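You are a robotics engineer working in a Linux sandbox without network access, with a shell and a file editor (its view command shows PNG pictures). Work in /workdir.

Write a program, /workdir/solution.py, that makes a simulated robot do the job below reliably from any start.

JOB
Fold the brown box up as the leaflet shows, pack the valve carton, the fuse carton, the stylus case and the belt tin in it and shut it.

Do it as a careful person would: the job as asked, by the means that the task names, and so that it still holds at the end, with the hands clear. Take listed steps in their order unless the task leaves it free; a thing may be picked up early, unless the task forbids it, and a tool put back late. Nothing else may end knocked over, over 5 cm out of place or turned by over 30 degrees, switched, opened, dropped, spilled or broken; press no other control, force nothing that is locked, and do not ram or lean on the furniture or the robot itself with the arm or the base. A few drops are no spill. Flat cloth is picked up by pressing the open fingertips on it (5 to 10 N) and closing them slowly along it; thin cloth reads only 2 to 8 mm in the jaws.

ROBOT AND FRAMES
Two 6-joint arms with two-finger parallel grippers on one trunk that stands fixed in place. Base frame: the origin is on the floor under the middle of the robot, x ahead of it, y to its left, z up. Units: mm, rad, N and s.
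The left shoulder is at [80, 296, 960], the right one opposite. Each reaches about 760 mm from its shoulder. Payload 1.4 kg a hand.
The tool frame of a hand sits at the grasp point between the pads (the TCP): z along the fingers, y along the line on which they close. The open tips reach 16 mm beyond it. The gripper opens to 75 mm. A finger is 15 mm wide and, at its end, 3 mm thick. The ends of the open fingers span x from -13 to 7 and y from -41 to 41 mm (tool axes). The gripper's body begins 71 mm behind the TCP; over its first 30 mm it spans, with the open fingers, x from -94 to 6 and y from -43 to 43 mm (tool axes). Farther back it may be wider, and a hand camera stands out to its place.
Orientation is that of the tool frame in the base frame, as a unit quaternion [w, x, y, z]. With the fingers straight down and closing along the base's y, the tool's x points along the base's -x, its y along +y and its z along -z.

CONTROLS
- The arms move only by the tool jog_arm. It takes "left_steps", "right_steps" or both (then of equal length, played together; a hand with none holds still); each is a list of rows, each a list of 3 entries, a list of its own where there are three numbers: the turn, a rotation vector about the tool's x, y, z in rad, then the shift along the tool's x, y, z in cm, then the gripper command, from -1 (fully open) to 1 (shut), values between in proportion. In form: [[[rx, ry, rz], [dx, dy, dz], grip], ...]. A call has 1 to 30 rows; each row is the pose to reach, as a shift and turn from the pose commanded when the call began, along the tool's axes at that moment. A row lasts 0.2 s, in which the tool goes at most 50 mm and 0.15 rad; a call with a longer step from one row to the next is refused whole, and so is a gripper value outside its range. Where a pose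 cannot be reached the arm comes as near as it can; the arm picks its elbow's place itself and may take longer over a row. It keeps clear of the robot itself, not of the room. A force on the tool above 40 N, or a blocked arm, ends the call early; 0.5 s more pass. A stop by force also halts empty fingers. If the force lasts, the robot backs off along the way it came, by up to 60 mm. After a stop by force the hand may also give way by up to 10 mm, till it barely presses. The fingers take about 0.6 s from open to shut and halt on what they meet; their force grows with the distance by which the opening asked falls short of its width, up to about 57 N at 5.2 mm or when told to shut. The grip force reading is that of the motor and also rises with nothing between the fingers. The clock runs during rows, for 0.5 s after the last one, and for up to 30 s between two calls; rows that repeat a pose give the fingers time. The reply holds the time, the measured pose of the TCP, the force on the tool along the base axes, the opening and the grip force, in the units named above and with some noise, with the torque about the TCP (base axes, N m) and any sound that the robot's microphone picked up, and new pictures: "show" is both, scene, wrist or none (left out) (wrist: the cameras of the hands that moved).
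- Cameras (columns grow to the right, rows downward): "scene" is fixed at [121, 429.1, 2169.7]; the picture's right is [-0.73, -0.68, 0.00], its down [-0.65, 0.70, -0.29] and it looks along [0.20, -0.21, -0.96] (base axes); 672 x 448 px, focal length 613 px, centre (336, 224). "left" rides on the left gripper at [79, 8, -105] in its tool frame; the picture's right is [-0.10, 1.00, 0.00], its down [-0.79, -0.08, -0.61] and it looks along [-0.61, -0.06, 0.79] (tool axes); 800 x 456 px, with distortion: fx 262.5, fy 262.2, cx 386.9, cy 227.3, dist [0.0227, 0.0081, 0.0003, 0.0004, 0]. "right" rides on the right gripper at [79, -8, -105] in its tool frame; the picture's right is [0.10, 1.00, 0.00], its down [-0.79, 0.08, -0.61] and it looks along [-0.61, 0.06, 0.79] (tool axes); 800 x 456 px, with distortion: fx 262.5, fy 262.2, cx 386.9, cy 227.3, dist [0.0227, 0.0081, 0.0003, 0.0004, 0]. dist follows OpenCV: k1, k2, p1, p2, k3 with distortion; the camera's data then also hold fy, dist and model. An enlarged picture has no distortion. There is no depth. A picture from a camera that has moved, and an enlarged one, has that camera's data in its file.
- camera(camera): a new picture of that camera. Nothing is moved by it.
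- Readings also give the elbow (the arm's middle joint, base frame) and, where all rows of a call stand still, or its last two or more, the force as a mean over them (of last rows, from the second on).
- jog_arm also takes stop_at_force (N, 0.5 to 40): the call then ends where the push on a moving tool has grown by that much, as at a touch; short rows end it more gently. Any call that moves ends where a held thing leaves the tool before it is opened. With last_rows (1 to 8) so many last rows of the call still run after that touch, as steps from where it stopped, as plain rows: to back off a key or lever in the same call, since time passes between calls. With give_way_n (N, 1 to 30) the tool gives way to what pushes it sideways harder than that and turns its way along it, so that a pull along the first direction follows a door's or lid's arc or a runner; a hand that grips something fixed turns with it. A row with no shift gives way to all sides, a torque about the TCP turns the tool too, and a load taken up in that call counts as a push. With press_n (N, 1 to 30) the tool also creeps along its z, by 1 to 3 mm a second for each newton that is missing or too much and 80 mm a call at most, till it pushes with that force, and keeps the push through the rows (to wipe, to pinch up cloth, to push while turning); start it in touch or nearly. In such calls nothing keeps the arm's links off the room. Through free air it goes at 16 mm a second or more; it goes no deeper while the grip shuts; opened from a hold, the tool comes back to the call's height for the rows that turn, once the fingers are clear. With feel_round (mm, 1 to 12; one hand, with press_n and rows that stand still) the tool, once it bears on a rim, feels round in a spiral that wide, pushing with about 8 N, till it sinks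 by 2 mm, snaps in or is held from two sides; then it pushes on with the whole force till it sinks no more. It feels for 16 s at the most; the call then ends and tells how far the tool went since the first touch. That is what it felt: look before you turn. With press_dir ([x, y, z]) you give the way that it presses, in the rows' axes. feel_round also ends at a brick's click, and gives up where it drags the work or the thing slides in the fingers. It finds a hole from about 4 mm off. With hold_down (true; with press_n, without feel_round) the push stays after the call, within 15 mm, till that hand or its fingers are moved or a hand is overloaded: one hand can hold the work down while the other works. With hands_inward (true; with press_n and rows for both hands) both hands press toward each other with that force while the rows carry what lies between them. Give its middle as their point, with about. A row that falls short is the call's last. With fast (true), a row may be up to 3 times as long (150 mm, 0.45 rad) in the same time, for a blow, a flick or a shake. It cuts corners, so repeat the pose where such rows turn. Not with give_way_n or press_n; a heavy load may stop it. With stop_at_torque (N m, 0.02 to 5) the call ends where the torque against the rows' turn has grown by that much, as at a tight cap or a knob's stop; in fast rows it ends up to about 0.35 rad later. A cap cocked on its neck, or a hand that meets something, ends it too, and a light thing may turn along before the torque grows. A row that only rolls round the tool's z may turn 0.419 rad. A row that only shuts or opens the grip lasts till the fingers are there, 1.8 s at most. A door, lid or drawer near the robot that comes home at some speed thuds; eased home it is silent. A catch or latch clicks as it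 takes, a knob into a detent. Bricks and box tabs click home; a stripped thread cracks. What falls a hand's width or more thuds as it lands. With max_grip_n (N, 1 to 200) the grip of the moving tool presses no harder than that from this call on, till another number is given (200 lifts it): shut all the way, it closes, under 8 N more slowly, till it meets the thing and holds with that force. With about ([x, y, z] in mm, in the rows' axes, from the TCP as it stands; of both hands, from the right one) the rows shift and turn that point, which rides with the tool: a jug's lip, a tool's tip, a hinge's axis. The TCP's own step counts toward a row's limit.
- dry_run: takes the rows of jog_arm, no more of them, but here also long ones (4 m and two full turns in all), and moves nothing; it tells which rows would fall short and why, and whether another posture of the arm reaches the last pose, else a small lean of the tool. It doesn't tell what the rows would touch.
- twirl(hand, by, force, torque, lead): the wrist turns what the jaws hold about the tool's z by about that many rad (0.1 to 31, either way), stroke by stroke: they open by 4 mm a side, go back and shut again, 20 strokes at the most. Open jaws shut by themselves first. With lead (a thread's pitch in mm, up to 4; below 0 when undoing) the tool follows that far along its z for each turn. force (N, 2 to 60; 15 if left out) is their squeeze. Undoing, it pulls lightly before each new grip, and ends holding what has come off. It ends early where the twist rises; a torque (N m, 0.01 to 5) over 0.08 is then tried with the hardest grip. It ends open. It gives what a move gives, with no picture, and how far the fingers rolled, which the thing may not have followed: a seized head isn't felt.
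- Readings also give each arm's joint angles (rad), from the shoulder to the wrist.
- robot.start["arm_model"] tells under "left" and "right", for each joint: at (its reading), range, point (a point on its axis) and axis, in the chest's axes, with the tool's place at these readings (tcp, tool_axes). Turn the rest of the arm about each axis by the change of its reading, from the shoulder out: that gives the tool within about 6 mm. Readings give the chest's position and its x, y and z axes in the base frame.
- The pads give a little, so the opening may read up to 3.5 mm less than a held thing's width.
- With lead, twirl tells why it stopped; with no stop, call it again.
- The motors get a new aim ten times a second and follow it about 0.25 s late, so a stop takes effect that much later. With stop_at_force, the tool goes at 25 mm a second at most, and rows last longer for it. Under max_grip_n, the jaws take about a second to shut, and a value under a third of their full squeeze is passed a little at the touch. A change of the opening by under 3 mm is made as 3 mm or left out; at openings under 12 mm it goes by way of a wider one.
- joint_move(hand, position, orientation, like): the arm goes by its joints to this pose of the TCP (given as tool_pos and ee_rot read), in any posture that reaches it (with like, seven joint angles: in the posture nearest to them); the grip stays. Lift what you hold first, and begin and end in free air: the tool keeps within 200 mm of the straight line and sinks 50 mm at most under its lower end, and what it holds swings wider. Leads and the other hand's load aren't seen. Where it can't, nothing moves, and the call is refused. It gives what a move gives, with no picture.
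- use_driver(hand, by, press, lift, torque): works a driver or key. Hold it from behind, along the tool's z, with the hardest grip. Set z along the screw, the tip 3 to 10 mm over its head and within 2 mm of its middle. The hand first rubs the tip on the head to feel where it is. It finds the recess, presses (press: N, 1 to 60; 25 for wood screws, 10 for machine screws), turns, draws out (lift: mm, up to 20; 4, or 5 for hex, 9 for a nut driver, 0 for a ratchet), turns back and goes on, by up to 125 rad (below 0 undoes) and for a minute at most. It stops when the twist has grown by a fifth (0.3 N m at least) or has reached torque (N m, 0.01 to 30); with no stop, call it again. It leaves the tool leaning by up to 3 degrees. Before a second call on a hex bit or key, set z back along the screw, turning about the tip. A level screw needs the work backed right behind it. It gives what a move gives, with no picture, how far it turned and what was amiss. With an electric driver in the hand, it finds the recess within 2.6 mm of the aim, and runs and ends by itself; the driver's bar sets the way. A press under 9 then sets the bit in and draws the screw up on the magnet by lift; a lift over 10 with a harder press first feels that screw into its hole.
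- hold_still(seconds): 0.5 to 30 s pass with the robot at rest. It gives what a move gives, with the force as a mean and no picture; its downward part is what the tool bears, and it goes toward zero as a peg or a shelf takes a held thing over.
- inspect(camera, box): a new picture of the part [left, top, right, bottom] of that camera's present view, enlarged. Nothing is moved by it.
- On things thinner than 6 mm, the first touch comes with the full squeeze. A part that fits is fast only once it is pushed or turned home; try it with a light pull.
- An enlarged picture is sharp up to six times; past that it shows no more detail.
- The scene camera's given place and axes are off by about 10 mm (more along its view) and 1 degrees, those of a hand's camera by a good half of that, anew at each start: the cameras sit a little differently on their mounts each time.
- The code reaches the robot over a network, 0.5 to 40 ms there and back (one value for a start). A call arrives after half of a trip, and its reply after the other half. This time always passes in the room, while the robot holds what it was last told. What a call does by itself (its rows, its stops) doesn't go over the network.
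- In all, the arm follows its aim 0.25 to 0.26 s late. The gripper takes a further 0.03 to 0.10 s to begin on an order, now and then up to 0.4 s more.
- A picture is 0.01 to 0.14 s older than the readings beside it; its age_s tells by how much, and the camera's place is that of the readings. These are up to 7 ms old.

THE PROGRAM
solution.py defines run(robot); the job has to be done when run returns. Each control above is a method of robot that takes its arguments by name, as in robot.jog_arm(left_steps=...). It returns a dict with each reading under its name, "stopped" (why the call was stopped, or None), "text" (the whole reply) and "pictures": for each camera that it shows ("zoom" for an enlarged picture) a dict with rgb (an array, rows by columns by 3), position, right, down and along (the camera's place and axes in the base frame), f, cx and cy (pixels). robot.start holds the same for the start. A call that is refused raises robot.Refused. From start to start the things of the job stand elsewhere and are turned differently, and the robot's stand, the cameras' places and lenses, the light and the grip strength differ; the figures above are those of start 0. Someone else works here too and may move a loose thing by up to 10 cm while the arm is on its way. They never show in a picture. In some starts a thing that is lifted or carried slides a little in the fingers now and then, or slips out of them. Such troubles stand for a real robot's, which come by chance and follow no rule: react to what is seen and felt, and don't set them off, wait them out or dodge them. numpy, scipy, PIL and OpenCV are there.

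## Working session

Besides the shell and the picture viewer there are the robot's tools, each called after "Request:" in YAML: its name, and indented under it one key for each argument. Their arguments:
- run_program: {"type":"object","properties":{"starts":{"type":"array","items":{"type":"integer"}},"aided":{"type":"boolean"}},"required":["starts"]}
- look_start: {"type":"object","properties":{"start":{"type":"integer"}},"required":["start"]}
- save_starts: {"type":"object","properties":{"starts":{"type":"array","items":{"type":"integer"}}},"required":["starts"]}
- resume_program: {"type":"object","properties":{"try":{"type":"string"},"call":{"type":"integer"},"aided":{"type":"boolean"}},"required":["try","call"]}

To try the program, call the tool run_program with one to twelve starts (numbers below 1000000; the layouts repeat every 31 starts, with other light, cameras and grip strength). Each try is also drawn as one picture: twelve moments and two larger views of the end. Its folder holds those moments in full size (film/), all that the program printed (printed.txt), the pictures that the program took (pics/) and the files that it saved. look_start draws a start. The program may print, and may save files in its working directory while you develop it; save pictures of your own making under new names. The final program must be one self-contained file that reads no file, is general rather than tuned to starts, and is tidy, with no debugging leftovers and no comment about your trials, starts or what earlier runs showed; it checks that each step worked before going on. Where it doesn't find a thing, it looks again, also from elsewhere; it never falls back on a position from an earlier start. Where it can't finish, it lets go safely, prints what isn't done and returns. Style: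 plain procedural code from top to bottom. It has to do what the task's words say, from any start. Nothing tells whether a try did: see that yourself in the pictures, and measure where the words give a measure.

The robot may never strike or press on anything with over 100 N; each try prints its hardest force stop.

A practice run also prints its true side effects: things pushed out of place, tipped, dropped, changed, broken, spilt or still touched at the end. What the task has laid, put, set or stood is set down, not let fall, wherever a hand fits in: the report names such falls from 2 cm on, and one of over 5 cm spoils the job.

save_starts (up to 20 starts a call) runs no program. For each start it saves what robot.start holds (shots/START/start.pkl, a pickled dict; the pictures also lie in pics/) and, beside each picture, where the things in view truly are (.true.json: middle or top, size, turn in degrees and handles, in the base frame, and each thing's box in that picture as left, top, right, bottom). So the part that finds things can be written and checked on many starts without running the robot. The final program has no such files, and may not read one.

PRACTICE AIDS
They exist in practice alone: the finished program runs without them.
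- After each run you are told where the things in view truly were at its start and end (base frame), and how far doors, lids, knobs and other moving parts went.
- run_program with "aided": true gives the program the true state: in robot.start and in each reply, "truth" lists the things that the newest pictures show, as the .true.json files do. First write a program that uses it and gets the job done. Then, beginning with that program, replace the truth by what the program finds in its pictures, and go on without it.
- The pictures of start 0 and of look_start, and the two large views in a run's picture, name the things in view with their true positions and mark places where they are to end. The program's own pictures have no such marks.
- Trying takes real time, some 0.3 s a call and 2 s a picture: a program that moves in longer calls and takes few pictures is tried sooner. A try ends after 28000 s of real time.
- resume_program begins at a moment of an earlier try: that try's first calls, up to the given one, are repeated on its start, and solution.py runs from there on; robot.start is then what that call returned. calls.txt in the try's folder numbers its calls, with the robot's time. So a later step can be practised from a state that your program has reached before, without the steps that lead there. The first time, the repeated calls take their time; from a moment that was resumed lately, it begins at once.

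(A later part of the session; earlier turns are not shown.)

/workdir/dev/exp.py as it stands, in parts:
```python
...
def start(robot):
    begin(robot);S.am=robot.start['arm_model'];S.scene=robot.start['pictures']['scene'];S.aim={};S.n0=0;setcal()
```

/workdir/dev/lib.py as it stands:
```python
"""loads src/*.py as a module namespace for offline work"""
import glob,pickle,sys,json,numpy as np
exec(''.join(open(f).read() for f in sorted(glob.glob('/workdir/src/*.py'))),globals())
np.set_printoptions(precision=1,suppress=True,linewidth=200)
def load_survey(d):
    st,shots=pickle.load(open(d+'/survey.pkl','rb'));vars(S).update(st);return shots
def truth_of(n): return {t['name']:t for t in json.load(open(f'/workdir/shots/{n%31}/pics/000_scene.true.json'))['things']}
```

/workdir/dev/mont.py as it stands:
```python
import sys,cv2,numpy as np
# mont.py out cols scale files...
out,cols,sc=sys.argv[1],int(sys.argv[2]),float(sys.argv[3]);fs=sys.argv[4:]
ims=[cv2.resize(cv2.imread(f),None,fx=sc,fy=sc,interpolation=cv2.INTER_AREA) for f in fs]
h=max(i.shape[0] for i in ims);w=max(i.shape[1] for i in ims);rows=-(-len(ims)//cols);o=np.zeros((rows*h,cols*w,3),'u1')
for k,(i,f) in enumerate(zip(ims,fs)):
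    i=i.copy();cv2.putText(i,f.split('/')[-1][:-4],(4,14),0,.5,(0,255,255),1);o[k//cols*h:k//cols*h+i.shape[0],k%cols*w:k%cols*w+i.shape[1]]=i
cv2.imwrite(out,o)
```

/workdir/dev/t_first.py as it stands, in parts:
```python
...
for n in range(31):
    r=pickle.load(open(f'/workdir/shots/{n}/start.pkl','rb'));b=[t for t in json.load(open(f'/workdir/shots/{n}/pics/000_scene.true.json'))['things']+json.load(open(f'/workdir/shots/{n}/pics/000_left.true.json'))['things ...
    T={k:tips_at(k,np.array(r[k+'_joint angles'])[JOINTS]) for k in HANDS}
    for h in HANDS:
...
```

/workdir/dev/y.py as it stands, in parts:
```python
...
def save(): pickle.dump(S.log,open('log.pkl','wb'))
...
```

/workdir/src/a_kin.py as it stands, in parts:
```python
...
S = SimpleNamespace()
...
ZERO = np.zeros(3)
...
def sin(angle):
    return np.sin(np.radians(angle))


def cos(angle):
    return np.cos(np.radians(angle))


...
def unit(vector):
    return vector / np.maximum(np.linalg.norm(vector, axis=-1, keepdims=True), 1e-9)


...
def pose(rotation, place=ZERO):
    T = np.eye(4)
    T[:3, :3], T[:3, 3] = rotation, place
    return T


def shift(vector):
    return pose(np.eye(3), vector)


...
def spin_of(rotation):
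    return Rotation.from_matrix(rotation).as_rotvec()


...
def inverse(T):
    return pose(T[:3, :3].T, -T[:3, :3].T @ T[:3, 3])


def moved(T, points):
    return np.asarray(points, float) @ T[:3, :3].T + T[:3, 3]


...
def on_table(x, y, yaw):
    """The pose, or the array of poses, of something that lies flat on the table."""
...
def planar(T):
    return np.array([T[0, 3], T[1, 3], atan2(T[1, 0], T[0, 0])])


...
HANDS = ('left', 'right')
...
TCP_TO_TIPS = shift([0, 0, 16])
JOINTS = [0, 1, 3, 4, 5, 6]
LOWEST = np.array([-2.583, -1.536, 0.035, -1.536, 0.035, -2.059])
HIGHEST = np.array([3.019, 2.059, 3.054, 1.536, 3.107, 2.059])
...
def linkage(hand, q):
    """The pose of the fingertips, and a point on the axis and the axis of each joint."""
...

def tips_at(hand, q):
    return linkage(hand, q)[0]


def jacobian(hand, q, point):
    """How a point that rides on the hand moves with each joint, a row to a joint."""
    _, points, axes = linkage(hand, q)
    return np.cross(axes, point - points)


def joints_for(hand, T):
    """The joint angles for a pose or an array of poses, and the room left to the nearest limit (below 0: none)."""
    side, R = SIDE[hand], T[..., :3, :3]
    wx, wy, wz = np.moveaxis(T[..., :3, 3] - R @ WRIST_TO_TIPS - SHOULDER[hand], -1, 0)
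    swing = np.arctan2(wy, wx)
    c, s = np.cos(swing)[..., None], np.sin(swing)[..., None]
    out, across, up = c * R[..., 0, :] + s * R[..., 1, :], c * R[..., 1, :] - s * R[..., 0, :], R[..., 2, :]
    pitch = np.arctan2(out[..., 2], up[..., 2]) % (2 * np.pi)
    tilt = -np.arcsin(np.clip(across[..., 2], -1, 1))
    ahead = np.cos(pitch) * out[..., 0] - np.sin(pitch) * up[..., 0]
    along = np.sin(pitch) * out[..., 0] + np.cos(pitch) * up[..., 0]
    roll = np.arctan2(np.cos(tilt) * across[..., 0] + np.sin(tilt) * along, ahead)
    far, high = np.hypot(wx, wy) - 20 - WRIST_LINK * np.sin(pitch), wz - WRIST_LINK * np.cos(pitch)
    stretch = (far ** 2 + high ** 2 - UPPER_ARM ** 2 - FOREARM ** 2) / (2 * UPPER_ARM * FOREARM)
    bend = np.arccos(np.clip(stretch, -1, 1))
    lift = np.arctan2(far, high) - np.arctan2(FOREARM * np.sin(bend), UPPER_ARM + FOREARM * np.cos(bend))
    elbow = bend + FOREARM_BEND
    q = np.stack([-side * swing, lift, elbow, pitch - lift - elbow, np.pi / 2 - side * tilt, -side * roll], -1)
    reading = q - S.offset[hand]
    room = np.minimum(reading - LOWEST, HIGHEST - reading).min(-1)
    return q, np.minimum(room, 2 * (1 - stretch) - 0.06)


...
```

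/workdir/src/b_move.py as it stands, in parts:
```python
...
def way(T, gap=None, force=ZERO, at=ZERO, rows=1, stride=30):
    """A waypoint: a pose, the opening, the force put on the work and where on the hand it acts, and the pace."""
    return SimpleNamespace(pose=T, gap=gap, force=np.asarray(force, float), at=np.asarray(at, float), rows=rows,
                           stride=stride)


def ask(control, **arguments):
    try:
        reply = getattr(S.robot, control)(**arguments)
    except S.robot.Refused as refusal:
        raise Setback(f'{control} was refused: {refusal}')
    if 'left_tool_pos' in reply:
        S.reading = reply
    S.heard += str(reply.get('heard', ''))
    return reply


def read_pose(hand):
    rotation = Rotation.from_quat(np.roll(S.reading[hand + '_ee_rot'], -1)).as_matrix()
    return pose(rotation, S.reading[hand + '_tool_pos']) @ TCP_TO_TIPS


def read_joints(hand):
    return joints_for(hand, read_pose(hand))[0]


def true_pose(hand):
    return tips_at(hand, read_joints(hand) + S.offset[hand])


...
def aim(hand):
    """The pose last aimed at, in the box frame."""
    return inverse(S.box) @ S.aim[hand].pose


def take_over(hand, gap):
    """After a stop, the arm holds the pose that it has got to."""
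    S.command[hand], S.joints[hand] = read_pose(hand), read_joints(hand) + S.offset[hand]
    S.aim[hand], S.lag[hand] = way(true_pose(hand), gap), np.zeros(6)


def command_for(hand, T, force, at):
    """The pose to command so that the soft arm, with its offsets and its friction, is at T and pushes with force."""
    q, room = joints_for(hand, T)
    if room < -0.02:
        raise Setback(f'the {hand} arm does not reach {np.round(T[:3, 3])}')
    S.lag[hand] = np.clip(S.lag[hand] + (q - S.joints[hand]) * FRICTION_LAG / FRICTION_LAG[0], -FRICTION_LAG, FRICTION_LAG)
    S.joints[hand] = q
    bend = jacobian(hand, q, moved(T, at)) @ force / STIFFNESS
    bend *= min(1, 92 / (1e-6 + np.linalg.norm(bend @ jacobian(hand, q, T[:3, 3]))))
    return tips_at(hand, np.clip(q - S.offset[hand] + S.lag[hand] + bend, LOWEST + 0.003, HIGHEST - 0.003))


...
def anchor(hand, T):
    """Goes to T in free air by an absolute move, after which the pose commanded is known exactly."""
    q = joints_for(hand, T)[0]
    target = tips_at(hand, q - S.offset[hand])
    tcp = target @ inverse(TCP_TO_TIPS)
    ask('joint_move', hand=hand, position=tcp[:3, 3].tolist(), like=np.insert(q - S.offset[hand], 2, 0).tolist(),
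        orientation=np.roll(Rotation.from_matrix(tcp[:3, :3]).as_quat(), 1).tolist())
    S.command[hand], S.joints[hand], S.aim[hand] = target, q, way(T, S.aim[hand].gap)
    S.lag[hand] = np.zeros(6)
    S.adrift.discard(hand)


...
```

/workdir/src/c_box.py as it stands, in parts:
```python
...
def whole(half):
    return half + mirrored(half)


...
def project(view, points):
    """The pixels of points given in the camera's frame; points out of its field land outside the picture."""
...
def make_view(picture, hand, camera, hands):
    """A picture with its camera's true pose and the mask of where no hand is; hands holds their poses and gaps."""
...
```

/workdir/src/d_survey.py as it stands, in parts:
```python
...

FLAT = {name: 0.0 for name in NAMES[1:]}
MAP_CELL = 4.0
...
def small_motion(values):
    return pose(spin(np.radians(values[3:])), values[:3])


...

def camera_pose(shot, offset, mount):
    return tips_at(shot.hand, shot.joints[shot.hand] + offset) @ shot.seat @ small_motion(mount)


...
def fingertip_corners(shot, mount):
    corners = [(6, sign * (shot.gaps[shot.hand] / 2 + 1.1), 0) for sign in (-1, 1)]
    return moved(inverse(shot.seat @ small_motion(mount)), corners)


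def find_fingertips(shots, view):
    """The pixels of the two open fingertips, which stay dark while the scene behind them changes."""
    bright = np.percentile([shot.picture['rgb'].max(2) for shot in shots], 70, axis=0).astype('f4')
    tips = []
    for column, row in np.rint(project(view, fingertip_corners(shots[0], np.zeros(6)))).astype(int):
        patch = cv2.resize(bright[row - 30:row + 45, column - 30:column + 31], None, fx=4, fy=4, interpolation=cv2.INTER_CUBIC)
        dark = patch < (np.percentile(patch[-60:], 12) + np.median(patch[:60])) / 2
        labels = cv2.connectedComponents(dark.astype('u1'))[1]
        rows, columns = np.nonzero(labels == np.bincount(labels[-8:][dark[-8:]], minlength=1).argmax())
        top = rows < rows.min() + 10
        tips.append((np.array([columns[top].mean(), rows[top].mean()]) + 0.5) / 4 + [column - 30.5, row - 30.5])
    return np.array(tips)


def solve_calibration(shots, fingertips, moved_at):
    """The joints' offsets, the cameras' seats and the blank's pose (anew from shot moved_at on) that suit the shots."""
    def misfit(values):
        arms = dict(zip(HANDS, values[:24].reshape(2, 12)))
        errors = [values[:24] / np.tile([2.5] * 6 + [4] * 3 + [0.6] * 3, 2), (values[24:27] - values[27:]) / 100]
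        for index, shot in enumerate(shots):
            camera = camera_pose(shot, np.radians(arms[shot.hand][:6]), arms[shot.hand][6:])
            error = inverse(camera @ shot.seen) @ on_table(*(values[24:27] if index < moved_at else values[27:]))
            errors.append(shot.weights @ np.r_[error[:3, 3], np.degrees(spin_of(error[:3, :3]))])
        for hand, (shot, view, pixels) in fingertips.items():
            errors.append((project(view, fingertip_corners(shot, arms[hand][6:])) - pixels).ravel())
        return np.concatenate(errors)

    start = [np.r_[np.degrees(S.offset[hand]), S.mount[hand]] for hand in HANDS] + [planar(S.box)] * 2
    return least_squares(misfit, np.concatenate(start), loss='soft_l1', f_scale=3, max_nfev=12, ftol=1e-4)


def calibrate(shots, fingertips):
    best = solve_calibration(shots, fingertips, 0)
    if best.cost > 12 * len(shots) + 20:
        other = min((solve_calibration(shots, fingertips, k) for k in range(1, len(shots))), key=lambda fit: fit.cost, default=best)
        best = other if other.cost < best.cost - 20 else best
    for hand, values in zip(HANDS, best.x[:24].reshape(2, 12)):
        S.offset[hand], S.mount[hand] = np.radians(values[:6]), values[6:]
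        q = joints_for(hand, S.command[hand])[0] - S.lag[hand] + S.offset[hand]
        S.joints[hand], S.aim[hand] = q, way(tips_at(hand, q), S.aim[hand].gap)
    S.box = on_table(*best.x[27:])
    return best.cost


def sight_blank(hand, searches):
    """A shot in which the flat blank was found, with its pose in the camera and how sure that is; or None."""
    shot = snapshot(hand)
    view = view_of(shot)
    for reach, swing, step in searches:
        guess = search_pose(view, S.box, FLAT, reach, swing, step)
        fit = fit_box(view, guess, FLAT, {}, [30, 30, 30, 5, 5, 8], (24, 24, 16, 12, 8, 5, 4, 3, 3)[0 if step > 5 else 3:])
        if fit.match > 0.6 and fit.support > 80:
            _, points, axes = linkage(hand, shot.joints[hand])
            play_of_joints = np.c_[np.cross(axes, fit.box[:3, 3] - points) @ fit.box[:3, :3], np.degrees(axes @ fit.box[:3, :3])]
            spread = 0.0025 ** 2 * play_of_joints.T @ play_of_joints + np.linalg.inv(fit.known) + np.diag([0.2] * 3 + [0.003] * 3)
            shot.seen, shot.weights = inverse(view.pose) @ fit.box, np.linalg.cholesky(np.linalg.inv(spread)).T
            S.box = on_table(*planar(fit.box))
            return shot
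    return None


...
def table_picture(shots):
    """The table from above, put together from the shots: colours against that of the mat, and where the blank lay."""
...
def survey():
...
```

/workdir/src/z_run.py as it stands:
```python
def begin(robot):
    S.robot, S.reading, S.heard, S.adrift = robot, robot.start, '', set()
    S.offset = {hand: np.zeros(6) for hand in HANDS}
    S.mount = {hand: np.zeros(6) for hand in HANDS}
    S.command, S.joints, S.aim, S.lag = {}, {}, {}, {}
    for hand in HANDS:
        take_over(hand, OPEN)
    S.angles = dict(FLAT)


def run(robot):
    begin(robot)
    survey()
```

```bash
cd /workdir; cat > /tmp/t4.py <<'EOF'
exec(open('/workdir/dev/lib.py').read())
np.set_printoptions(precision=2)
data=pickle.load(open('/tmp/cal.pkl','rb'))
def build(shots,tips,B,y,h):
    a=dict(zip(HANDS,y[:24].reshape(2,12)))[h];Bx=on_table(*B);R=Bx[:3,:3];rows=[]
    rot=lambda ax,p:np.r_[-np.cross(np.radians(ax),Bx[:3,3]-p)@R,-ax@R];tr=lambda d:np.r_[-d@R,0,0,0]
    own=[s for s in shots if s.hand==h]
    for s in own:
        C=camera_pose(s,np.radians(a[:6]),a[6:]);e=inverse(C@s.seen)@Bx;e=np.r_[e[:3,3],np.degrees(spin_of(e[:3,:3]))]
        q=s.joints[h];T,pt,ax=linkage(h,q+np.radians(a[:6]));Jq=np.array([rot(u,p) for u,p in zip(ax,pt)])
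        F={'q':Jq,'m':np.array([tr(C[:3,i]) for i in range(3)]+[rot(C[:3,i],C[:3,3]) for i in range(3)]),
           'flex':Jq*s.g[:,None],'back':Jq*np.tanh(s.g/.1)[:,None],'scale':Jq*(q-[0,.5,1.4,1,1.57,0])[:,None],
           'sin2':np.r_[Jq*np.sin(2*q)[:,None],Jq*np.cos(2*q)[:,None]],
           'tilt':np.array([rot(X,pt[0]),rot(Y,pt[0])]),'base':np.array([tr(u) for u in (X,Y,Z)]),
           'roll':np.array([rot(unit(pt[2]-pt[1]),pt[1]),rot(unit(pt[3]-pt[2]),pt[2])]),
           'len':np.array([tr(unit(pt[2]-pt[1])),tr(unit(pt[3]-pt[2])),tr(unit(pt[4]-pt[3]))]),
           'tool':np.array([tr(T[:3,i]) for i in range(3)]),
           'toolrot':np.array([rot(T[:3,i],moved(T,[0,0,-16])) for i in range(2)]),
           'wrot':np.array([rot(u,moved(T,[0,0,-16])) for u in (X,Y,Z)]),
           'focal':np.array([tr(C[:3,2]*(C[:3,2]@(Bx[:3,3]-C[:3,3]))/100)])}
        rows.append((s.weights@e,{k:s.weights@v.T for k,v in F.items()},e,F))
    s,v,p=tips[h];f=lambda m:(project(v,fingertip_corners(s,m))-p).ravel();e=f(a[6:]);Jm=np.array([(f(a[6:]+.01*u)-e)/.01 for u in np.eye(6)]).T
    return rows,e,Jm,a
SIG={'q':[2.]*6,'m':[5,5,8,.5,.5,.5],'flex':[.3,.3,.3,1,1,1],'back':[.5]*6,'scale':[1.]*6,'sin2':[.5]*12,'tilt':[.7]*2,'base':[5]*3,'roll':[1]*2,'len':[5]*3,'tool':[5]*3,'toolrot':[2]*2,'wrot':[2]*3,'focal':[1]}
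arms=[build(*d,h) for d in data for h in HANDS]
def solve(arm,keys):
    rows,e,Jm,a=arm;A=np.vstack([np.hstack([r[1][k] for k in keys]) for r in rows]+[np.hstack([Jm if k=='m' else np.zeros((4,len(SIG[k]))) for k in keys])]);b=np.concatenate([r[0] for r in rows]+[e])
    sig=np.concatenate([SIG[k] for k in keys]);x0=np.concatenate([a[:6] if k=='q' else a[6:] if k=='m' else np.zeros(len(SIG[k])) for k in keys]);w=np.ones(len(b))
    for it in range(5):
        H=A.T@(A*w[:,None])+np.diag(sig**-2.);d=np.linalg.solve(H,-A.T@(w*b)-x0/sig**2);r=A@d+b;w=1/(1+(r/4)**2)
    return (16*np.log1p((r/4)**2)).sum()/2+(((x0+d)/sig)**2).sum()/2+np.linalg.slogdet(H*np.outer(sig,sig))[1]/2,x0+d,r
if __name__=='__main__':
  for extra in [[]]+[[k] for k in SIG if k not in 'qm']:
    res=[solve(a,['q','m']+extra) for a in arms];c=np.array([r[0] for r in res]);print(extra,f'{c.sum():.0f}',c.round(0),np.mean([r[1][12:] for r in res],0))
EOF
time python3 /tmp/t4.py
```

```text
[] 877 [ 91.  60. 104.  64. 122.  99.  77.  85.  76.  98.] []
['flex'] 857 [ 92.  63.  95.  61. 115.  94.  79.  86.  78.  94.] [ 0.    0.05  0.21 -0.25 -0.2  -0.  ]
['back'] 863 [ 91.  61.  93.  63. 122. 100.  76.  86.  75.  96.] [ 0.   -0.05  0.1  -0.06 -0.07 -0.  ]
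['scale'] 837 [ 81.  67.  90.  63. 112.  93.  77.  89.  72.  94.] [ 0.01  0.49  0.28  0.5   0.11 -0.01]
['sin2'] 821 [ 83.  65.  82.  60. 110.  92.  76.  86.  72.  95.] [ 0.2   0.1  -0.13  0.06 -0.11 -0.08  0.14 -0.19 -0.03 -0.25 -0.13 -0.07]
['tilt'] 830 [ 92.  55.  94.  62. 121.  99.  68.  77.  70.  93.] [-0.16 -0.55]
['base'] 614 [69. 51. 64. 47. 67. 51. 69. 52. 65. 79.] [-3.75 -0.68 -1.44]
['roll'] 899 [ 93.  62. 106.  65. 124. 101.  80.  87.  79. 101.] [-0.09  0.02]
['len'] 755 [ 77.  61.  87.  61. 106.  70.  65.  81.  64.  85.] [-0.85 -1.16  0.36]
['tool'] 861 [ 92.  63.  99.  63. 108.  99.  81.  84.  80.  93.] [ 0.06 -0.87 -1.89]
['toolrot'] 902 [ 93.  63. 107.  67. 124. 101.  80.  87.  79. 100.] [-0.04 -0.07]
['wrot'] 829 [ 94.  58. 109.  59. 122.  74.  80.  69.  78.  87.] [ 0.26 -0.64 -0.53]
['focal'] 863 [ 92.  61.  96.  65. 115.  97.  78.  85.  76.  98.] [-0.33]
real	0m0.887s
user	0m0.978s
sys	0m0.090s
```

```bash
cd /workdir; cat > /tmp/t5.py <<'EOF'
__name__='x';exec(open('/tmp/t4.py').read())
SIG['base']=[8]*3
np.set_printoptions(precision=1)
for a in arms:
    c,x,r=solve(a,['q','m','base']);print(x[:6],x[6:12],x[12:],r.std().round(2))
for extra in [[]]+[[k] for k in SIG if k not in ('q','m','base')]:
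    res=[solve(a,['q','m','base']+extra) for a in arms];c=np.array([r[0] for r in res]);print(extra,f'{c.sum():.0f}',c.round(0),np.mean([r[1][15:] for r in res],0).round(2).tolist())
EOF
time python3 /tmp/t5.py
```

```text
[ 0.  -0.1 -0.3  2.4 -0.8  2.8] [-2.5 -1.2 -5.   0.4  0.1 -0.3] [ 7.5  2.5 -3.5] 1.04
[ 0.3  0.3  0.2 -1.4  1.2  3.4] [ 2.7 -7.   1.6 -0.  -0.3  0.3] [-8.6 -1.8  2.4] 0.75
[ 0.3 -0.1  0.6  3.4  0.  -0.5] [-1.3  1.3 13.1 -0.2 -0.4 -0.2] [15.5 -0.   0.7] 1.04
[-0.2 -1.5  0.7 -2.  -0.8  1.4] [-3.4 -4.8 14.7  0.  -0.5  0.1] [-13.3  -1.2 -12.5] 0.77
[ 0.5 -0.2  0.9 -3.9  1.6 -0.6] [-3.8 -5.6  3.1  0.2  0.5  0.4] [-12.3  -3.1   4.7] 0.92
[ 0.1 -0.2 -0.4 -2.9 -0.6  0.8] [-1.2 -3.2 12.5 -0.5 -0.1  0.4] [-17.7  -5.8  -5.6] 0.57
[-0.5 -0.3  1.3  0.9 -0.   1. ] [-0.5  1.  -5.4 -0.3  0.  -0. ] [ 5.3 -2.4  1.3] 1.1
[ 0.3  0.1  0.3 -2.9  2.  -2.2] [-2.8  1.8  8.   0.3  0.1  0. ] [-14.    4.3   2.9] 0.71
[ 0.5  0.4 -0.3  1.6  2.1  0.3] [-0.4 -3.4 -0.5  0.2 -0.1  0.1] [ 5.5 -3.2 -0.1] 1.01
[-0.4 -1.4  1.4 -1.7 -0.4 -2.1] [ 1.2 -7.3  9.2 -0.4 -0.3  0. ] [-8.9  3.9 -6.7] 1.68
[] 608 [70. 51. 63. 45. 66. 48. 70. 51. 65. 79.] []
['flex'] 626 [70. 54. 65. 46. 70. 50. 71. 54. 67. 79.] [0.0, 0.04, 0.06, 0.17, -0.06, -0.0]
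['back'] 614 [70. 53. 62. 45. 69. 49. 71. 51. 66. 78.] [0.0, -0.02, 0.03, 0.01, -0.03, -0.0]
['scale'] 658 [72. 59. 67. 48. 73. 54. 75. 58. 71. 80.] [-0.28, 0.3, 0.29, 0.19, 0.03, 0.03]
['sin2'] 655 [72. 59. 65. 48. 72. 55. 76. 59. 71. 79.] [0.09, 0.21, -0.21, -0.01, -0.03, 0.08, 0.29, -0.06, 0.03, -0.07, -0.08, -0.07]
['tilt'] 580 [67. 49. 57. 45. 66. 49. 59. 48. 61. 78.] [0.09, -0.38]
['roll'] 628 [72. 52. 65. 46. 69. 50. 73. 53. 68. 80.] [-0.25, -0.03]
['len'] 605 [64. 53. 64. 45. 65. 48. 68. 53. 65. 80.] [1.01, -0.14, -1.13]
['tool'] 626 [70. 55. 66. 46. 67. 51. 71. 54. 66. 80.] [0.09, -0.32, -1.61]
['toolrot'] 633 [72. 54. 65. 47. 68. 50. 73. 53. 68. 81.] [0.08, -0.1]
['wrot'] 639 [75. 54. 66. 48. 72. 50. 71. 53. 68. 81.] [0.03, -0.33, -0.29]
['focal'] 607 [69. 52. 64. 45. 66. 48. 70. 51. 62. 79.] [-0.25]
real	0m0.948s
user	0m1.025s
sys	0m0.108s
```

```bash
cd /workdir; cat > /tmp/t5.py <<'EOF'
__name__='x';exec(open('/tmp/t4.py').read())
SIG['base']=[15]*3;SIG['q']=[.6,.6,.7,2.5,2.5,2.5]
np.set_printoptions(precision=1)
for a,n,h in zip(arms,np.repeat([2,0,4,11,24],2),HANDS*5):
    c,x,r=solve(a,['q','m','base']);st=pickle.load(open(f'/workdir/shots/{n}/start.pkl','rb'));q=np.array(st[h+'_joint angles'])[JOINTS]
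    q2=np.array(st['arm_model'][h]['at'])[JOINTS]
    print(x[:6],x[6:12],x[12:],r.std().round(2),'err at start',(tips_at(h,q+np.radians(x[:6]))@inverse(TCP_TO_TIPS))[:3,3]+x[12:]-(tips_at(h,q)@inverse(TCP_TO_TIPS))[:3,3],st[h+'_tool_pos'],(tips_at(h,q)@inverse(TCP_TO_TIPS))[:3,3]-st[h+'_tool_pos'])
for extra in [[]]+[[k] for k in SIG if k not in ('q','m','base')]:
    res=[solve(a,['q','m','base']+extra) for a in arms];c=np.array([r[0] for r in res]);print(extra,f'{c.sum():.0f}',c.round(0),np.mean([r[1][15:] for r in res],0).round(2).tolist())
EOF
time python3 /tmp/t5.py
```

```text
[ 0.  -0.1 -0.3  2.4 -0.8  2.8] [-2.5 -1.2 -5.1  0.4  0.1 -0.3] [ 7.6  2.6 -3.5] 1.04 err at start [-1.1  2.9  0.1] [311.2, 119.6, 982.8] [-0.1 -0.3  0.1]
[ 0.2  0.3  0.2 -1.4  1.2  3.4] [ 2.6 -7.   1.7 -0.  -0.3  0.2] [-8.8 -1.7  2.4] 0.76 err at start [-5.6 -3.8 -0.2] [325.3, -528.2, 953.3] [-0.3 -0.   0. ]
[ 0.3 -0.   0.4  3.6  0.  -0.5] [-1.2  1.3 13.1 -0.2 -0.4 -0.2] [15.4 -0.4  0. ] 1.04 err at start [-1.7  1.9  1.6] [378.4, 227.5, 951.2] [-0.2  0.4  0.1]
[-0.3 -0.8 -0.3 -1.7 -0.8  1.4] [-3.4 -4.9 14.8 -0.  -0.5  0. ] [-15.1  -2.8 -11.2] 0.8 err at start [-6.7 -4.1 -8. ] [289.8, -423.1, 952.1] [-0.1  0.2 -0.3]
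[ 0.5 -0.1  0.7 -3.8  1.6 -0.6] [-3.8 -5.7  3.2  0.2  0.5  0.4] [-12.9  -3.4   4.6] 0.93 err at start [-0.4 -5.8 -0.3] [359.1, 163.5, 952.3] [-0.1  0.3  0.3]
[ 0.  -0.2 -0.4 -2.9 -0.6  0.7] [-1.2 -3.3 12.6 -0.5 -0.1  0.4] [-18.2  -5.6  -5.2] 0.56 err at start [ -4.8 -10.3  -4.7] [275.9, -449.2, 952.1] [-0.6  0.3 -0.4]
[-0.5 -0.2  0.9  1.2 -0.   1.1] [-0.5  1.  -5.5 -0.3  0.   0. ] [ 4.9 -1.9  0.5] 1.11 err at start [ 0.8  5.3 -1.3] [270.2, 38.9, 953.3] [-0.1 -0.3  0.3]
[ 0.2  0.1  0.2 -2.9  1.9 -2.3] [-2.7  1.8  8.1  0.3  0.   0. ] [-14.5   4.7   3.1] 0.71 err at start [-3.3 -2.5 -0.2] [318.7, -319.6, 985.9] [-0.3  0.1 -0.2]
[ 0.4  0.3 -0.2  1.6  2.1  0.3] [-0.4 -3.3 -0.5  0.2 -0.1  0.1] [ 5.7 -3.5 -0.2] 1.01 err at start [ 4.   3.2 -1.5] [273.3, 31.0, 953.2] [-0.4  0.1 -0. ]
[-0.4 -0.6  0.6 -1.7 -0.5 -2.2] [ 1.3 -7.2  9.3 -0.4 -0.4 -0. ] [-11.2   2.6  -4.7] 1.7 err at start [-9.4 -3.1 -4.5] [265.9, -586.2, 953.3] [-0.   0.2  0.6]
[] 594 [68. 50. 61. 44. 65. 45. 71. 48. 65. 79.] []
['flex'] 620 [69. 53. 63. 46. 69. 48. 72. 52. 67. 81.] [0.0, 0.01, 0.05, 0.19, -0.09, -0.0]
['back'] 603 [68. 52. 60. 44. 68. 46. 71. 49. 66. 79.] [0.0, -0.07, 0.1, 0.03, -0.03, -0.0]
['scale'] 646 [71. 58. 65. 48. 70. 52. 75. 56. 71. 80.] [-0.29, 0.3, 0.31, 0.17, 0.03, 0.03]
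['sin2'] 643 [70. 58. 63. 47. 70. 52. 76. 57. 71. 79.] [0.07, 0.18, -0.24, -0.0, -0.03, 0.1, 0.31, -0.06, 0.03, -0.08, -0.07, -0.07]
['tilt'] 570 [66. 47. 56. 44. 65. 46. 59. 47. 61. 79.] [0.13, -0.4]
['roll'] 615 [71. 51. 63. 45. 67. 47. 73. 50. 67. 80.] [-0.25, -0.04]
['len'] 592 [62. 51. 63. 44. 63. 46. 68. 51. 64. 80.] [1.18, -0.3, -1.91]
['tool'] 613 [68. 53. 64. 45. 66. 48. 72. 52. 65. 81.] [0.06, -0.27, -1.14]
['toolrot'] 619 [71. 53. 63. 46. 67. 47. 73. 51. 67. 81.] [0.09, -0.1]
['wrot'] 628 [73. 52. 64. 47. 70. 48. 71. 51. 68. 82.] [0.03, -0.33, -0.21]
['focal'] 594 [67. 51. 62. 44. 65. 45. 70. 49. 62. 80.] [-0.24]
real	0m0.960s
user	0m1.061s
sys	0m0.096s
```

```bash
cd /workdir
python3 - <<'EOF'
import re
p='/workdir/src/a_kin.py';s=open(p).read()
s=s.replace('''def tips_at(hand, q):
    return linkage(hand, q)[0]


def jacobian(hand, q, point):
    """How a point that rides on the hand moves with each joint, a row to a joint."""
    _, points, axes = linkage(hand, q)
    return np.cross(axes, point - points)


def joints_for(hand, T):
    """The joint angles for a pose or an array of poses, and the room left to the nearest limit (below 0: none)."""
''','''def as_read(hand, q):
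    return linkage(hand, q)[0]


def tips_at(hand, q, errors=None):
    """Where the fingertips truly are at these readings; errors holds the joints' offsets and a shift of the whole."""
    errors = S.errors[hand] if errors is None else errors
    return shift(errors[6:9]) @ as_read(hand, q + np.radians(errors[:6]))


def jacobian(hand, q, at):
    """How a point on the hand moves with each joint, a row to a joint."""
    T, points, axes = linkage(hand, q + np.radians(S.errors[hand][:6]))
    return np.cross(axes, moved(T, at) - points)


def solve_arm(hand, T):
    """The joint angles that give a pose or an array of poses, and how far the elbow is stretched (1: straight)."""
''')
s=s.replace('''    reading = q - S.offset[hand]
    room = np.minimum(reading - LOWEST, HIGHEST - reading).min(-1)
    return q, np.minimum(room, 2 * (1 - stretch) - 0.06)
''','''    return q, stretch


def joints_for(hand, T):
    """The readings at which the fingertips truly are at T, and the room left to the nearest limit (below 0: none)."""
    q, stretch = solve_arm(hand, shift(-S.errors[hand][6:9]) @ T)
    q = q - np.radians(S.errors[hand][:6])
    return q, np.minimum(np.minimum(q - LOWEST, HIGHEST - q).min(-1), 2 * (1 - stretch) - 0.06)
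''')
open(p,'w').write(s)
p='/workdir/src/b_move.py';s=open(p).read()
s=s.replace("return joints_for(hand, read_pose(hand))[0]","return solve_arm(hand, read_pose(hand))[0]")
s=s.replace("return tips_at(hand, read_joints(hand) + S.offset[hand])","return tips_at(hand, read_joints(hand))")
s=s.replace("read_pose(hand), read_joints(hand) + S.offset[hand]","read_pose(hand), read_joints(hand)")
s=s.replace("jacobian(hand, q, moved(T, at))","jacobian(hand, q, at)").replace("jacobian(hand, q, T[:3, 3])","jacobian(hand, q, ZERO)")
s=s.replace("return tips_at(hand, np.clip(q - S.offset[hand] + S.lag[hand] + bend,","return as_read(hand, np.clip(q + S.lag[hand] + bend,")
s=s.replace("target = tips_at(hand, q - S.offset[hand])","target = as_read(hand, q)").replace("np.insert(q - S.offset[hand], 2, 0)","np.insert(q, 2, 0)")
open(p,'w').write(s)
p='/workdir/src/d_survey.py';s=open(p).read()
a=s.index('def camera_pose');b=s.index('def find_fingertips')
s=s[:a]+'''def camera_pose(shot, errors):
    return tips_at(shot.hand, shot.joints[shot.hand], errors) @ shot.seat @ small_motion(errors[9:])


def view_of(shot):
    hands = {name: (tips_at(name, shot.joints[name]), shot.gaps[name]) for name in HANDS}
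    return make_view(shot.picture, shot.hand, camera_pose(shot, S.errors[shot.hand]), hands)


def fingertip_corners(shot, mount):
    corners = [(6, sign * (shot.gaps[shot.hand] / 2 + 1.1), 0) for sign in (-1, 1)]
    return moved(inverse(shot.seat @ small_motion(mount)), corners)


'''+s[b:]
a=s.index('def solve_calibration');b=s.index('def sight_blank')
s=s[:a]+'''def solve_calibration(shots, fingertips, moved_at):
    """The errors of arms and cameras, and the blank's pose (anew from shot moved_at on), that suit the shots."""
    def misfit(values):
        arms = dict(zip(HANDS, values[:30].reshape(2, 15)))
        errors = [values[:30] / np.tile(USUAL_ERRORS, 2), (values[30:33] - values[33:]) / 100]
        for hand, q in S.first_joints.items():
            errors.append((tips_at(hand, q, arms[hand]) - as_read(hand, q))[:3, 3] / 5)
        for index, shot in enumerate(shots):
            blank = on_table(*(values[30:33] if index < moved_at else values[33:]))
            error = inverse(camera_pose(shot, arms[shot.hand]) @ shot.seen) @ blank
            error = shot.weights @ np.r_[error[:3, 3], np.degrees(spin_of(error[:3, :3]))]
            errors.append(error / (1 + error @ error / 100) ** 0.4)
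        for hand, (shot, view, pixels) in fingertips.items():
            errors.append((project(view, fingertip_corners(shot, arms[hand][9:])) - pixels).ravel())
        return np.concatenate(errors)

    start = [S.errors[hand] for hand in HANDS] + [planar(S.box)] * 2
    return least_squares(misfit, np.concatenate(start), loss='soft_l1', f_scale=3, max_nfev=12, ftol=1e-3)


def calibrate(shots, fingertips):
    best = solve_calibration(shots, fingertips, 0)
    if best.cost > 4 * len(shots) + 30:
        other = min((solve_calibration(shots, fingertips, k) for k in range(1, len(shots))), key=lambda fit: fit.cost, default=best)
        best = other if other.cost < best.cost - 20 else best
    for hand, values in zip(HANDS, best.x[:30].reshape(2, 15)):
        S.errors[hand] = values
        S.aim[hand] = way(tips_at(hand, S.joints[hand]), S.aim[hand].gap)
    S.box = on_table(*best.x[33:])
    return best.cost


'''+s[b:]
s=s.replace("FLAT = {name","USUAL_ERRORS = np.array([0.5] * 3 + [2.5] * 3 + [15] * 3 + [5, 5, 8] + [0.5] * 3)\nFLAT = {name")
open(p,'w').write(s)
p='/workdir/src/z_run.py';s=open(p).read()
s=s.replace('''    S.offset = {hand: np.zeros(6) for hand in HANDS}
    S.mount = {hand: np.zeros(6) for hand in HANDS}
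''','''    S.errors = {hand: np.zeros(15) for hand in HANDS}
    S.first_joints = {hand: read_joints(hand) for hand in HANDS}
''')
open(p,'w').write(s)
EOF
cat > dev/t_recal.py <<'EOF'
exec(open('/workdir/dev/lib.py').read())
import time
for run in sys.argv[1:]:
    shots=load_survey('/workdir/runs/'+run);n=int(run.split('start')[1]);st=pickle.load(open(f'/workdir/shots/{n%31}/start.pkl','rb'))
    S.errors={h:np.zeros(15) for h in HANDS};S.first_joints={h:np.array(st[h+'_joint angles'])[JOINTS] for h in HANDS};tips={}
    t=time.time()
    for k in range(1,len(shots)+1,2):
        v=view_of(shots[k-1]);S.box=on_table(*planar(v.pose@shots[k-1].seen));calibrate(shots[:k],tips)
    for h in HANDS:
        own=[s for s in shots if s.hand==h];v=view_of(own[0]);tips[h]=(own[0],v,find_fingertips(own,v))
    c=calibrate(shots,tips);E=np.array([(inverse(S.box)@camera_pose(s,S.errors[s.hand])@s.seen)[:3,3] for s in shots])
    print(run,f'{time.time()-t:.0f}s cost {c:.0f}',planar(S.box),'rms',E.std(0));print('   ',S.errors['left']);print('   ',S.errors['right'])
    pickle.dump((vars(S),shots),open(f'/workdir/runs/{run}/survey.pkl','wb'))
    c=table_picture(shots);np.save(f'/tmp/map{n}.npy',c);cv2.imwrite(f'/tmp/map{n}.png',cv2.resize(np.clip(np.nan_to_num(c)*90,0,255).astype('u1')[::-1,::-1,::-1],None,fx=2,fy=2,interpolation=cv2.INTER_NEAREST))
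EOF
python3 dev/t_recal.py 070_start2 071_start0 071_start4 071_start11 071_start24; python3 dev/mont.py pics/m.png 2 1 /tmp/map0.png /tmp/map4.png /tmp/map11.png /tmp/map24.png
```

```text
070_start2 13s cost 46 [435.5 160.3   8. ] rms [1.4 1.4 1.2]
    [-0.  -0.1 -0.2  2.3 -0.8  2.9 10.5  2.6 -3.1 -2.5 -1.2 -5.1  0.4  0.1 -0.3]
    [ 0.3  0.2  0.2 -1.4  1.2  3.4 -5.2 -1.3  2.1  2.6 -7.   1.6 -0.  -0.3  0.2]
071_start0 8s cost 40 [521.  296.2  29.2] rms [1.  1.4 1.8]
    [-0.  -0.   0.3  3.7  0.1 -0.5 16.9 -1.1 -0.3 -1.2  1.3 13.  -0.2 -0.4 -0.2]
    [  0.   -0.7  -0.2  -1.9  -0.8   1.3 -10.2  -2.4  -9.3  -3.4  -5.   14.8  -0.1  -0.5   0. ]
071_start4 12s cost 39 [545.5 262.3  29.8] rms [0.8 1.2 1.2]
    [  0.2  -0.    0.5  -3.7   1.6  -0.6 -11.9   3.1   4.4  -3.8  -5.8   3.4   0.2   0.5   0.4]
    [  0.2  -0.2  -0.3  -3.   -0.7   0.7 -14.4   1.4  -4.6  -1.2  -3.3  12.7  -0.5  -0.1   0.4]
071_start11 12s cost 48 [477.7  33.3 -13.2] rms [1.5 1.3 1.9]
    [-0.3 -0.1  0.7  1.3 -0.   1.1  7.4 -2.4  0.3 -0.5  0.9 -5.4 -0.3  0.   0. ]
    [  0.    0.1   0.2  -2.9   1.9  -2.2 -13.4   4.3   2.9  -2.7   1.8   8.    0.3   0.   -0. ]
071_start24 10s cost 67 [511.8  85.   11.6] rms [2.  1.4 2.6]
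    [-0.2  0.3 -0.1  1.5  2.1  0.4  2.  -5.2  0.  -0.3 -3.3 -0.3  0.2 -0.1  0.1]
    [ 0.1 -0.4  0.4 -1.6 -0.7 -2.3 -8.4  0.3 -3.8  1.4 -6.9  9.4 -0.3 -0.4 -0.1]
```

View /workdir/pics/m.png

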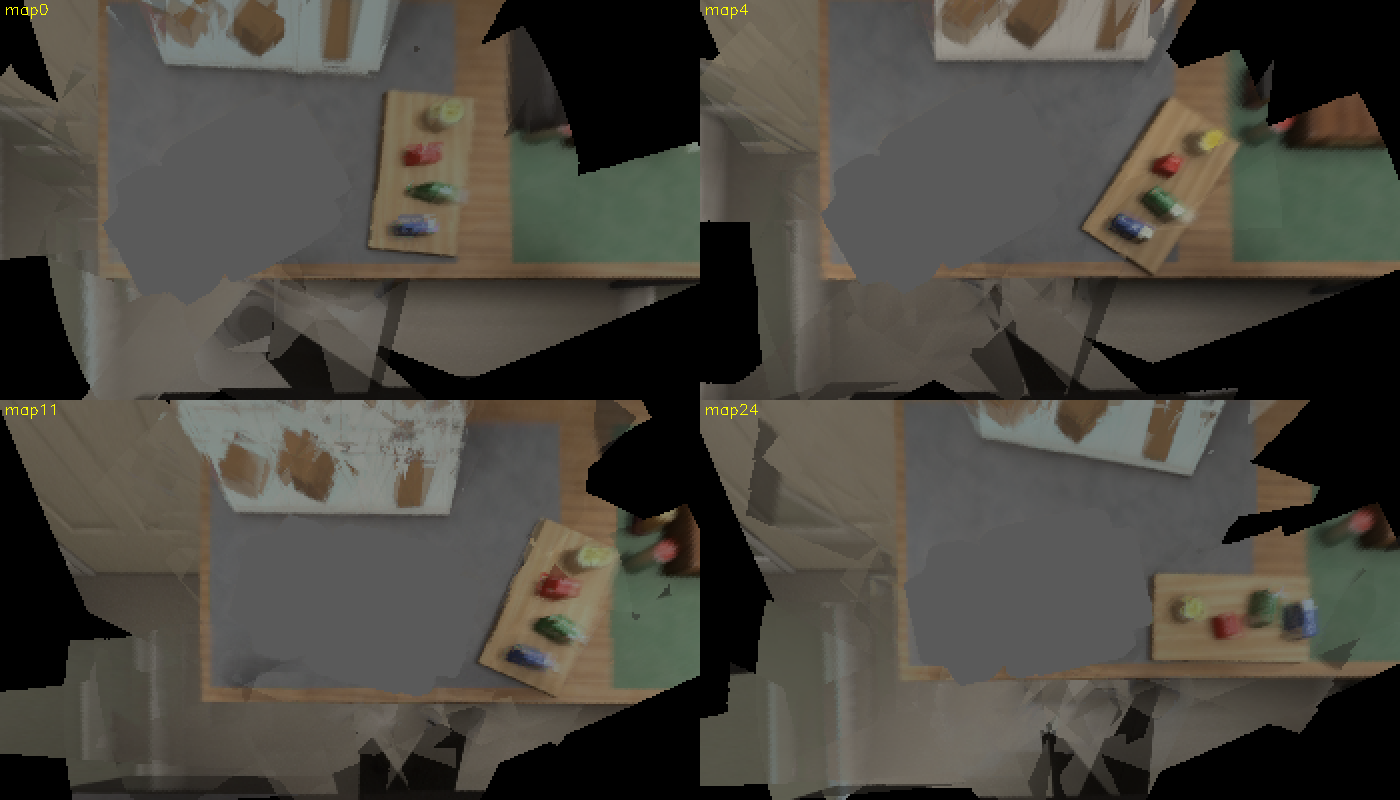

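```bash
cd /workdir; cat dev/e16.py; cat dev/grip_shape.py | head -20; cat runs/035*/printed.txt | cut -c1-170 | head -8; cat runs/034*/printed.txt | cut -c1-170;  cat runs/033*/printed.txt | cut -c1-150
```

```text
def run(robot):
    resume(robot);resetbox()
    try:
        T=rhand(np.array([5,-64.5,51]),-10,0)
        play(right=[W(up(T,20),0,n=4),W(T,n=4)]);play('press',right=[W(T,f=-22*Z,n=8),W(T,f=-22*Z,n=2)],show='wrist');play('up',right=[W(T,n=4),W(up(T,35))],show='wrist')
        travel('right',tool([120,-380,150],180));resetbox()
        fold(Flap('LW',[-92.2,195],180,41,270),Bp(322,155,-22),N=20,tilts=(18,30))
        fold(Flap('RW',[92.2,195],0,41,270),None,None,lam=14,tilts=(20,36),N=18)
        fold(Flap('FL',[-10,246],90,39.6,180),None,Bp(385,150,-19),lam=25,tilts=(18,30),N=20)
    finally: save()
import sys;sys.path.insert(0,'/workdir/dev')
from flatfit import *
log=pickle.load(open('runs/006_start2/log.pkl','rb'));Z=[r['pictures']['zoom'] for n,c,r in log if n=='inspect']
outs=[]
# (picture, tip pixel, a pixel back along the axis)
for k,tip,back,dist,off in ((1,(1076.5-672,38),(1076.5-672-49,38+185),812,0),(2,(386,470-448),(335.5,657-448),812,6)):
    p=Z[k];ray=lambda u:(lambda d:d/np.linalg.norm(d))(np.array([(u[0]-p['cx'])/p['f'],(u[1]-p['cy'])/p['f'],1]))
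    a=ray(tip)*dist;n=ray(((tip[0]+back[0])/2,(tip[1]+back[1])/2));b=ray(back);b=b*(a@n)/(b@n);z=(a-b)/np.linalg.norm(a-b);x=np.cross(z,n)
    s=5;U,V=np.meshgrid(np.arange(-60,60,1/s) if k==1 else np.arange(-110,20,1/s),np.arange(25,-130,-1/s))
    P=a+(U-off)[...,None]*x+(V-16)[...,None]*z;uv=proj(p,P.reshape(-1,3)).reshape(U.shape+(2,)).astype('f4')
    o=cv2.remap(p['rgb'],uv[...,0],uv[...,1],cv2.INTER_CUBIC)[...,::-1].copy()
    for i in range(U.shape[1]):
        if abs(U[0,i]-round(U[0,i]/10)*10)<.01: o[::4,i]=255;cv2.putText(o,str(round(U[0,i])),(i-10,12),0,.4,(0,255,255))
    for i in range(U.shape[0]):
        if abs(V[i,0]-round(V[i,0]/10)*10)<.01: o[i,::4]=255;cv2.putText(o,str(round(V[i,0])),(2,i),0,.4,(0,255,255))
    outs.append(o)
cv2.imwrite('pics/m.png',np.hstack(outs))
   heard click, click
#137 press R d[-2.1 -3.9 -5.7] F[-1 -2 21] g0.0/39  LS91 RS89 LF90 LB78 RF90 RB78 FW90 WT83 IW96 box395,164,741,y-19,t0
#138 up R d[-1.   0.6 -0.3] F[ 1 -1 -1] g0.0/39 
#144 close L d[-4.2 -0.8 -2.5] F[-4  2 17] g69.9/14 
#145 tilt th34 L d[-3.1 -1.4 -3.3] F[ 1  3 14] g55.5/0 
#146 back L d[-9.8  1.  -2. ] F[ 0  2 19] g74.7/0 
#147 close L d[-6.5 -1.  -2.3] F[-4  2 18] g61.8/14 
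#148 tilt th70 L d[-8.6 -3.  -4.1] F[-7 -3 15] g47.7/2 
   IW F4.0 lag-3 e[-0.5 -7.3 -1.5]  LS91 RS91 LF92 LB78 RF92 RB78 FW91 WT98 IW11 box396,164,741,y-19,t0
   IW F3.7 lag1 e[-0.  -3.4  2. ] 
   IW F3.8 lag3 e[1.7 0.1 3.1]  IW15
#125 narrow R d[ 2.  -0.5  2.8] F[-4 -9  5] g36.6/1 
   plunge F4.0 lag10 e[ 0.2 -3.1  9.7]  IW17
   plunge F5.5 lag5 e[ 0.2 -2.8  4.7]  IW26
   plunge F6.2 lag-3 e[ 0.2 -3.6 -3.3]  IW41
   plunge F5.7 lag-10 e[ 0.1 -3.3 -9.7]  IW46
   plunge F4.2 lag-3 e[-0.5 -2.9 -3. ]  LF90 RF90
   plunge F3.8 lag-0 e[-0.2 -3.  -0. ] 
#133 squeeze R d[ 0.9 -4.  -0.9] F[1 5 0] g8.9/50  RS88 WT71 IW109
#134 open R d[ 0.7 -2.8 -3.3] F[ 0 -1  0] g24.8/0  WT79 IW100
#135 off L d[ 0.7 -1.2  1.5] F[ 2  1 -2] g29.6/0 
#87 side L d[-0.1  0.2 -0.9] F[ 1 -1  0] g2.2/50  LS80 LF79 LB78 RF78 box393,169,742,y-19,t0
#90 tilt L d[-1.3  1.  -0.1] F[ 1 -1 -1] g2.2/50 R d[-0.1  0.1 -0.6] F[ 1 -2 -1] g75.1/0  LS66 box390,170,761,y-20,t5
#91 under R d[1.1 0.7 2.8] F[-3 -6  2] g75.1/0  LS72 RS77 FW5 WT3 IW2 box391,174,771,y-18,t6
#92 down L d[ 1.2 -6.6 -2.2] F[ 0  4 14] g2.2/50 R d[ 6.3 -0.5  1.7] F[ 1 -2 -2] g75.1/1  LS89 RB78 FW20 WT8 IW6 BW3 box395,161,744,y-19,t3
   FW F6.0 lag0 e[ 4.4 -1.6  0.4]  LF81 FW25
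   FW F6.0 lag-11 e[5.  5.  9.7]  LS92 LF88 FW40 WT1 IW1 box395,161,747,y-19,t3
   FW F5.1 lag-4 e[4.1 1.8 4.3] 
   FW F4.8 lag1 e[ 4.  -1.8  0.4]  FW42
   FW F4.9 lag7 e[ 4.3 -6.  -2.8] 
   FW F5.4 lag6 e[ 3.9 -5.2 -2.3]  FW44
   FW F5.9 lag6 e[ 4.6 -5.3 -2.3] 
   FW F6.4 lag5 e[ 4.4 -4.4 -1.5] 
   FW F6.8 lag8 e[ 5.  -7.6 -3.6]  FW50
   FW F7.6 lag5 e[ 5.3 -5.2 -1.4]  FW55
   FW F8.1 lag3 e[ 5.2 -2.9  0.2]  RF80 FW61
   FW F8.4 lag4 e[ 5.4 -3.9 -0.5]  RS75 RF83 FW71 box397,163,747,y-18,t3
   FW F8.8 lag1 e[ 6.2 -1.1 -0.1]  RF89 FW89
#106 back R d[-0.2 -0.1  0.1] F[ 0 -1  1] g9.6/0  RF78 FW37 box395,162,743,y-19,t2
   up F1.0 lag-5 e[1.  2.5 3.9]  FW49
   up F0.6 lag1 e[ 0.4 -0.9 -0.9]  FW55
   up F0.7 lag4 e[-0.1 -2.9 -3.2]  RF80 FW63
   up F1.2 lag4 e[-0.6 -3.6 -3.4]  RS73 RF84 FW73
   up F1.7 lag4 e[ 0.1 -4.  -4.5]  RF87 FW84
   up F2.6 lag3 e[ 0.3 -4.4 -5.1]  LF90 RF92 FW91 WT8 IW6
   WT F4.0 lag3 e[-0.9 -5.  -4.2]  WT12 IW9
   WT F5.6 lag2 e[-0.7 -5.  -4.8]  LF94 RF96 WT20 IW12
   WT F6.8 lag-1 e[-1.6 -3.5 -5.3]  LF96 RF100 WT33
   WT F6.2 lag-2 e[-1.5 -5.3 -6.2]  RS75 RF103 WT43 box396,164,743,y-19,t1
   WT F5.5 lag-2 e[-1.6 -7.  -5.6]  RS77 RF105 WT51 BW1
   WT F5.0 lag-2 e[-1.6 -8.5 -5. ]  RS80 RF108 WT59 box396,164,741,y-19,t0
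   WT F4.6 lag-1 e[-1.2 -9.3 -1.9]  RS82 WT65
   WT F4.5 lag-3 e[-1.5 -8.8 -2.9]  RS88 RF106 WT80
   WT F4.1 lag-4 e[-0.7 -8.9 -1.7]  RS91 RF100 WT90
   IW F3.7 lag-1 e[-0.6 -5.2  0.1]  LF90 RF94 WT97 IW10
   IW F3.6 lag0 e[-0.2 -2.1  0.8]  WT98 IW14
   IW F3.6 lag3 e[ 0.6 -0.6  4.1]  RF91
  stopped: stopped in row 2 (right hand): the held thing left the tool; the commanded pose is now the measured one
   IW F3.9 lag7 e[1.2 0.4 8.4]  IW23
  stopped: stopped in row 2 (right hand): the held thing left the tool; the commanded pose is now the measured one
   IW F4.5 lag7 e[1.4 0.2 7.5]  IW25
   IW F5.1 lag2 e[ 2.7 -2.2  3.6]  IW27
#130 squeeze R d[-0.1  2.5  5.9] F[ 0 -5  6] g18.1/48  RF90 IW58
#131 open R d[-0.3 -5.3 -8.1] F[ 5 11  0] g24.4/0  RS77 LF88 RF81 FW61 WT63 IW30 box396,162,743,y-19,t1
#132 off L d[19.7  2.  19.6] F[4 0 0] g29.6/0  LS76 LF79 RF79 FW55 box409,162,742,y-22,t0
```

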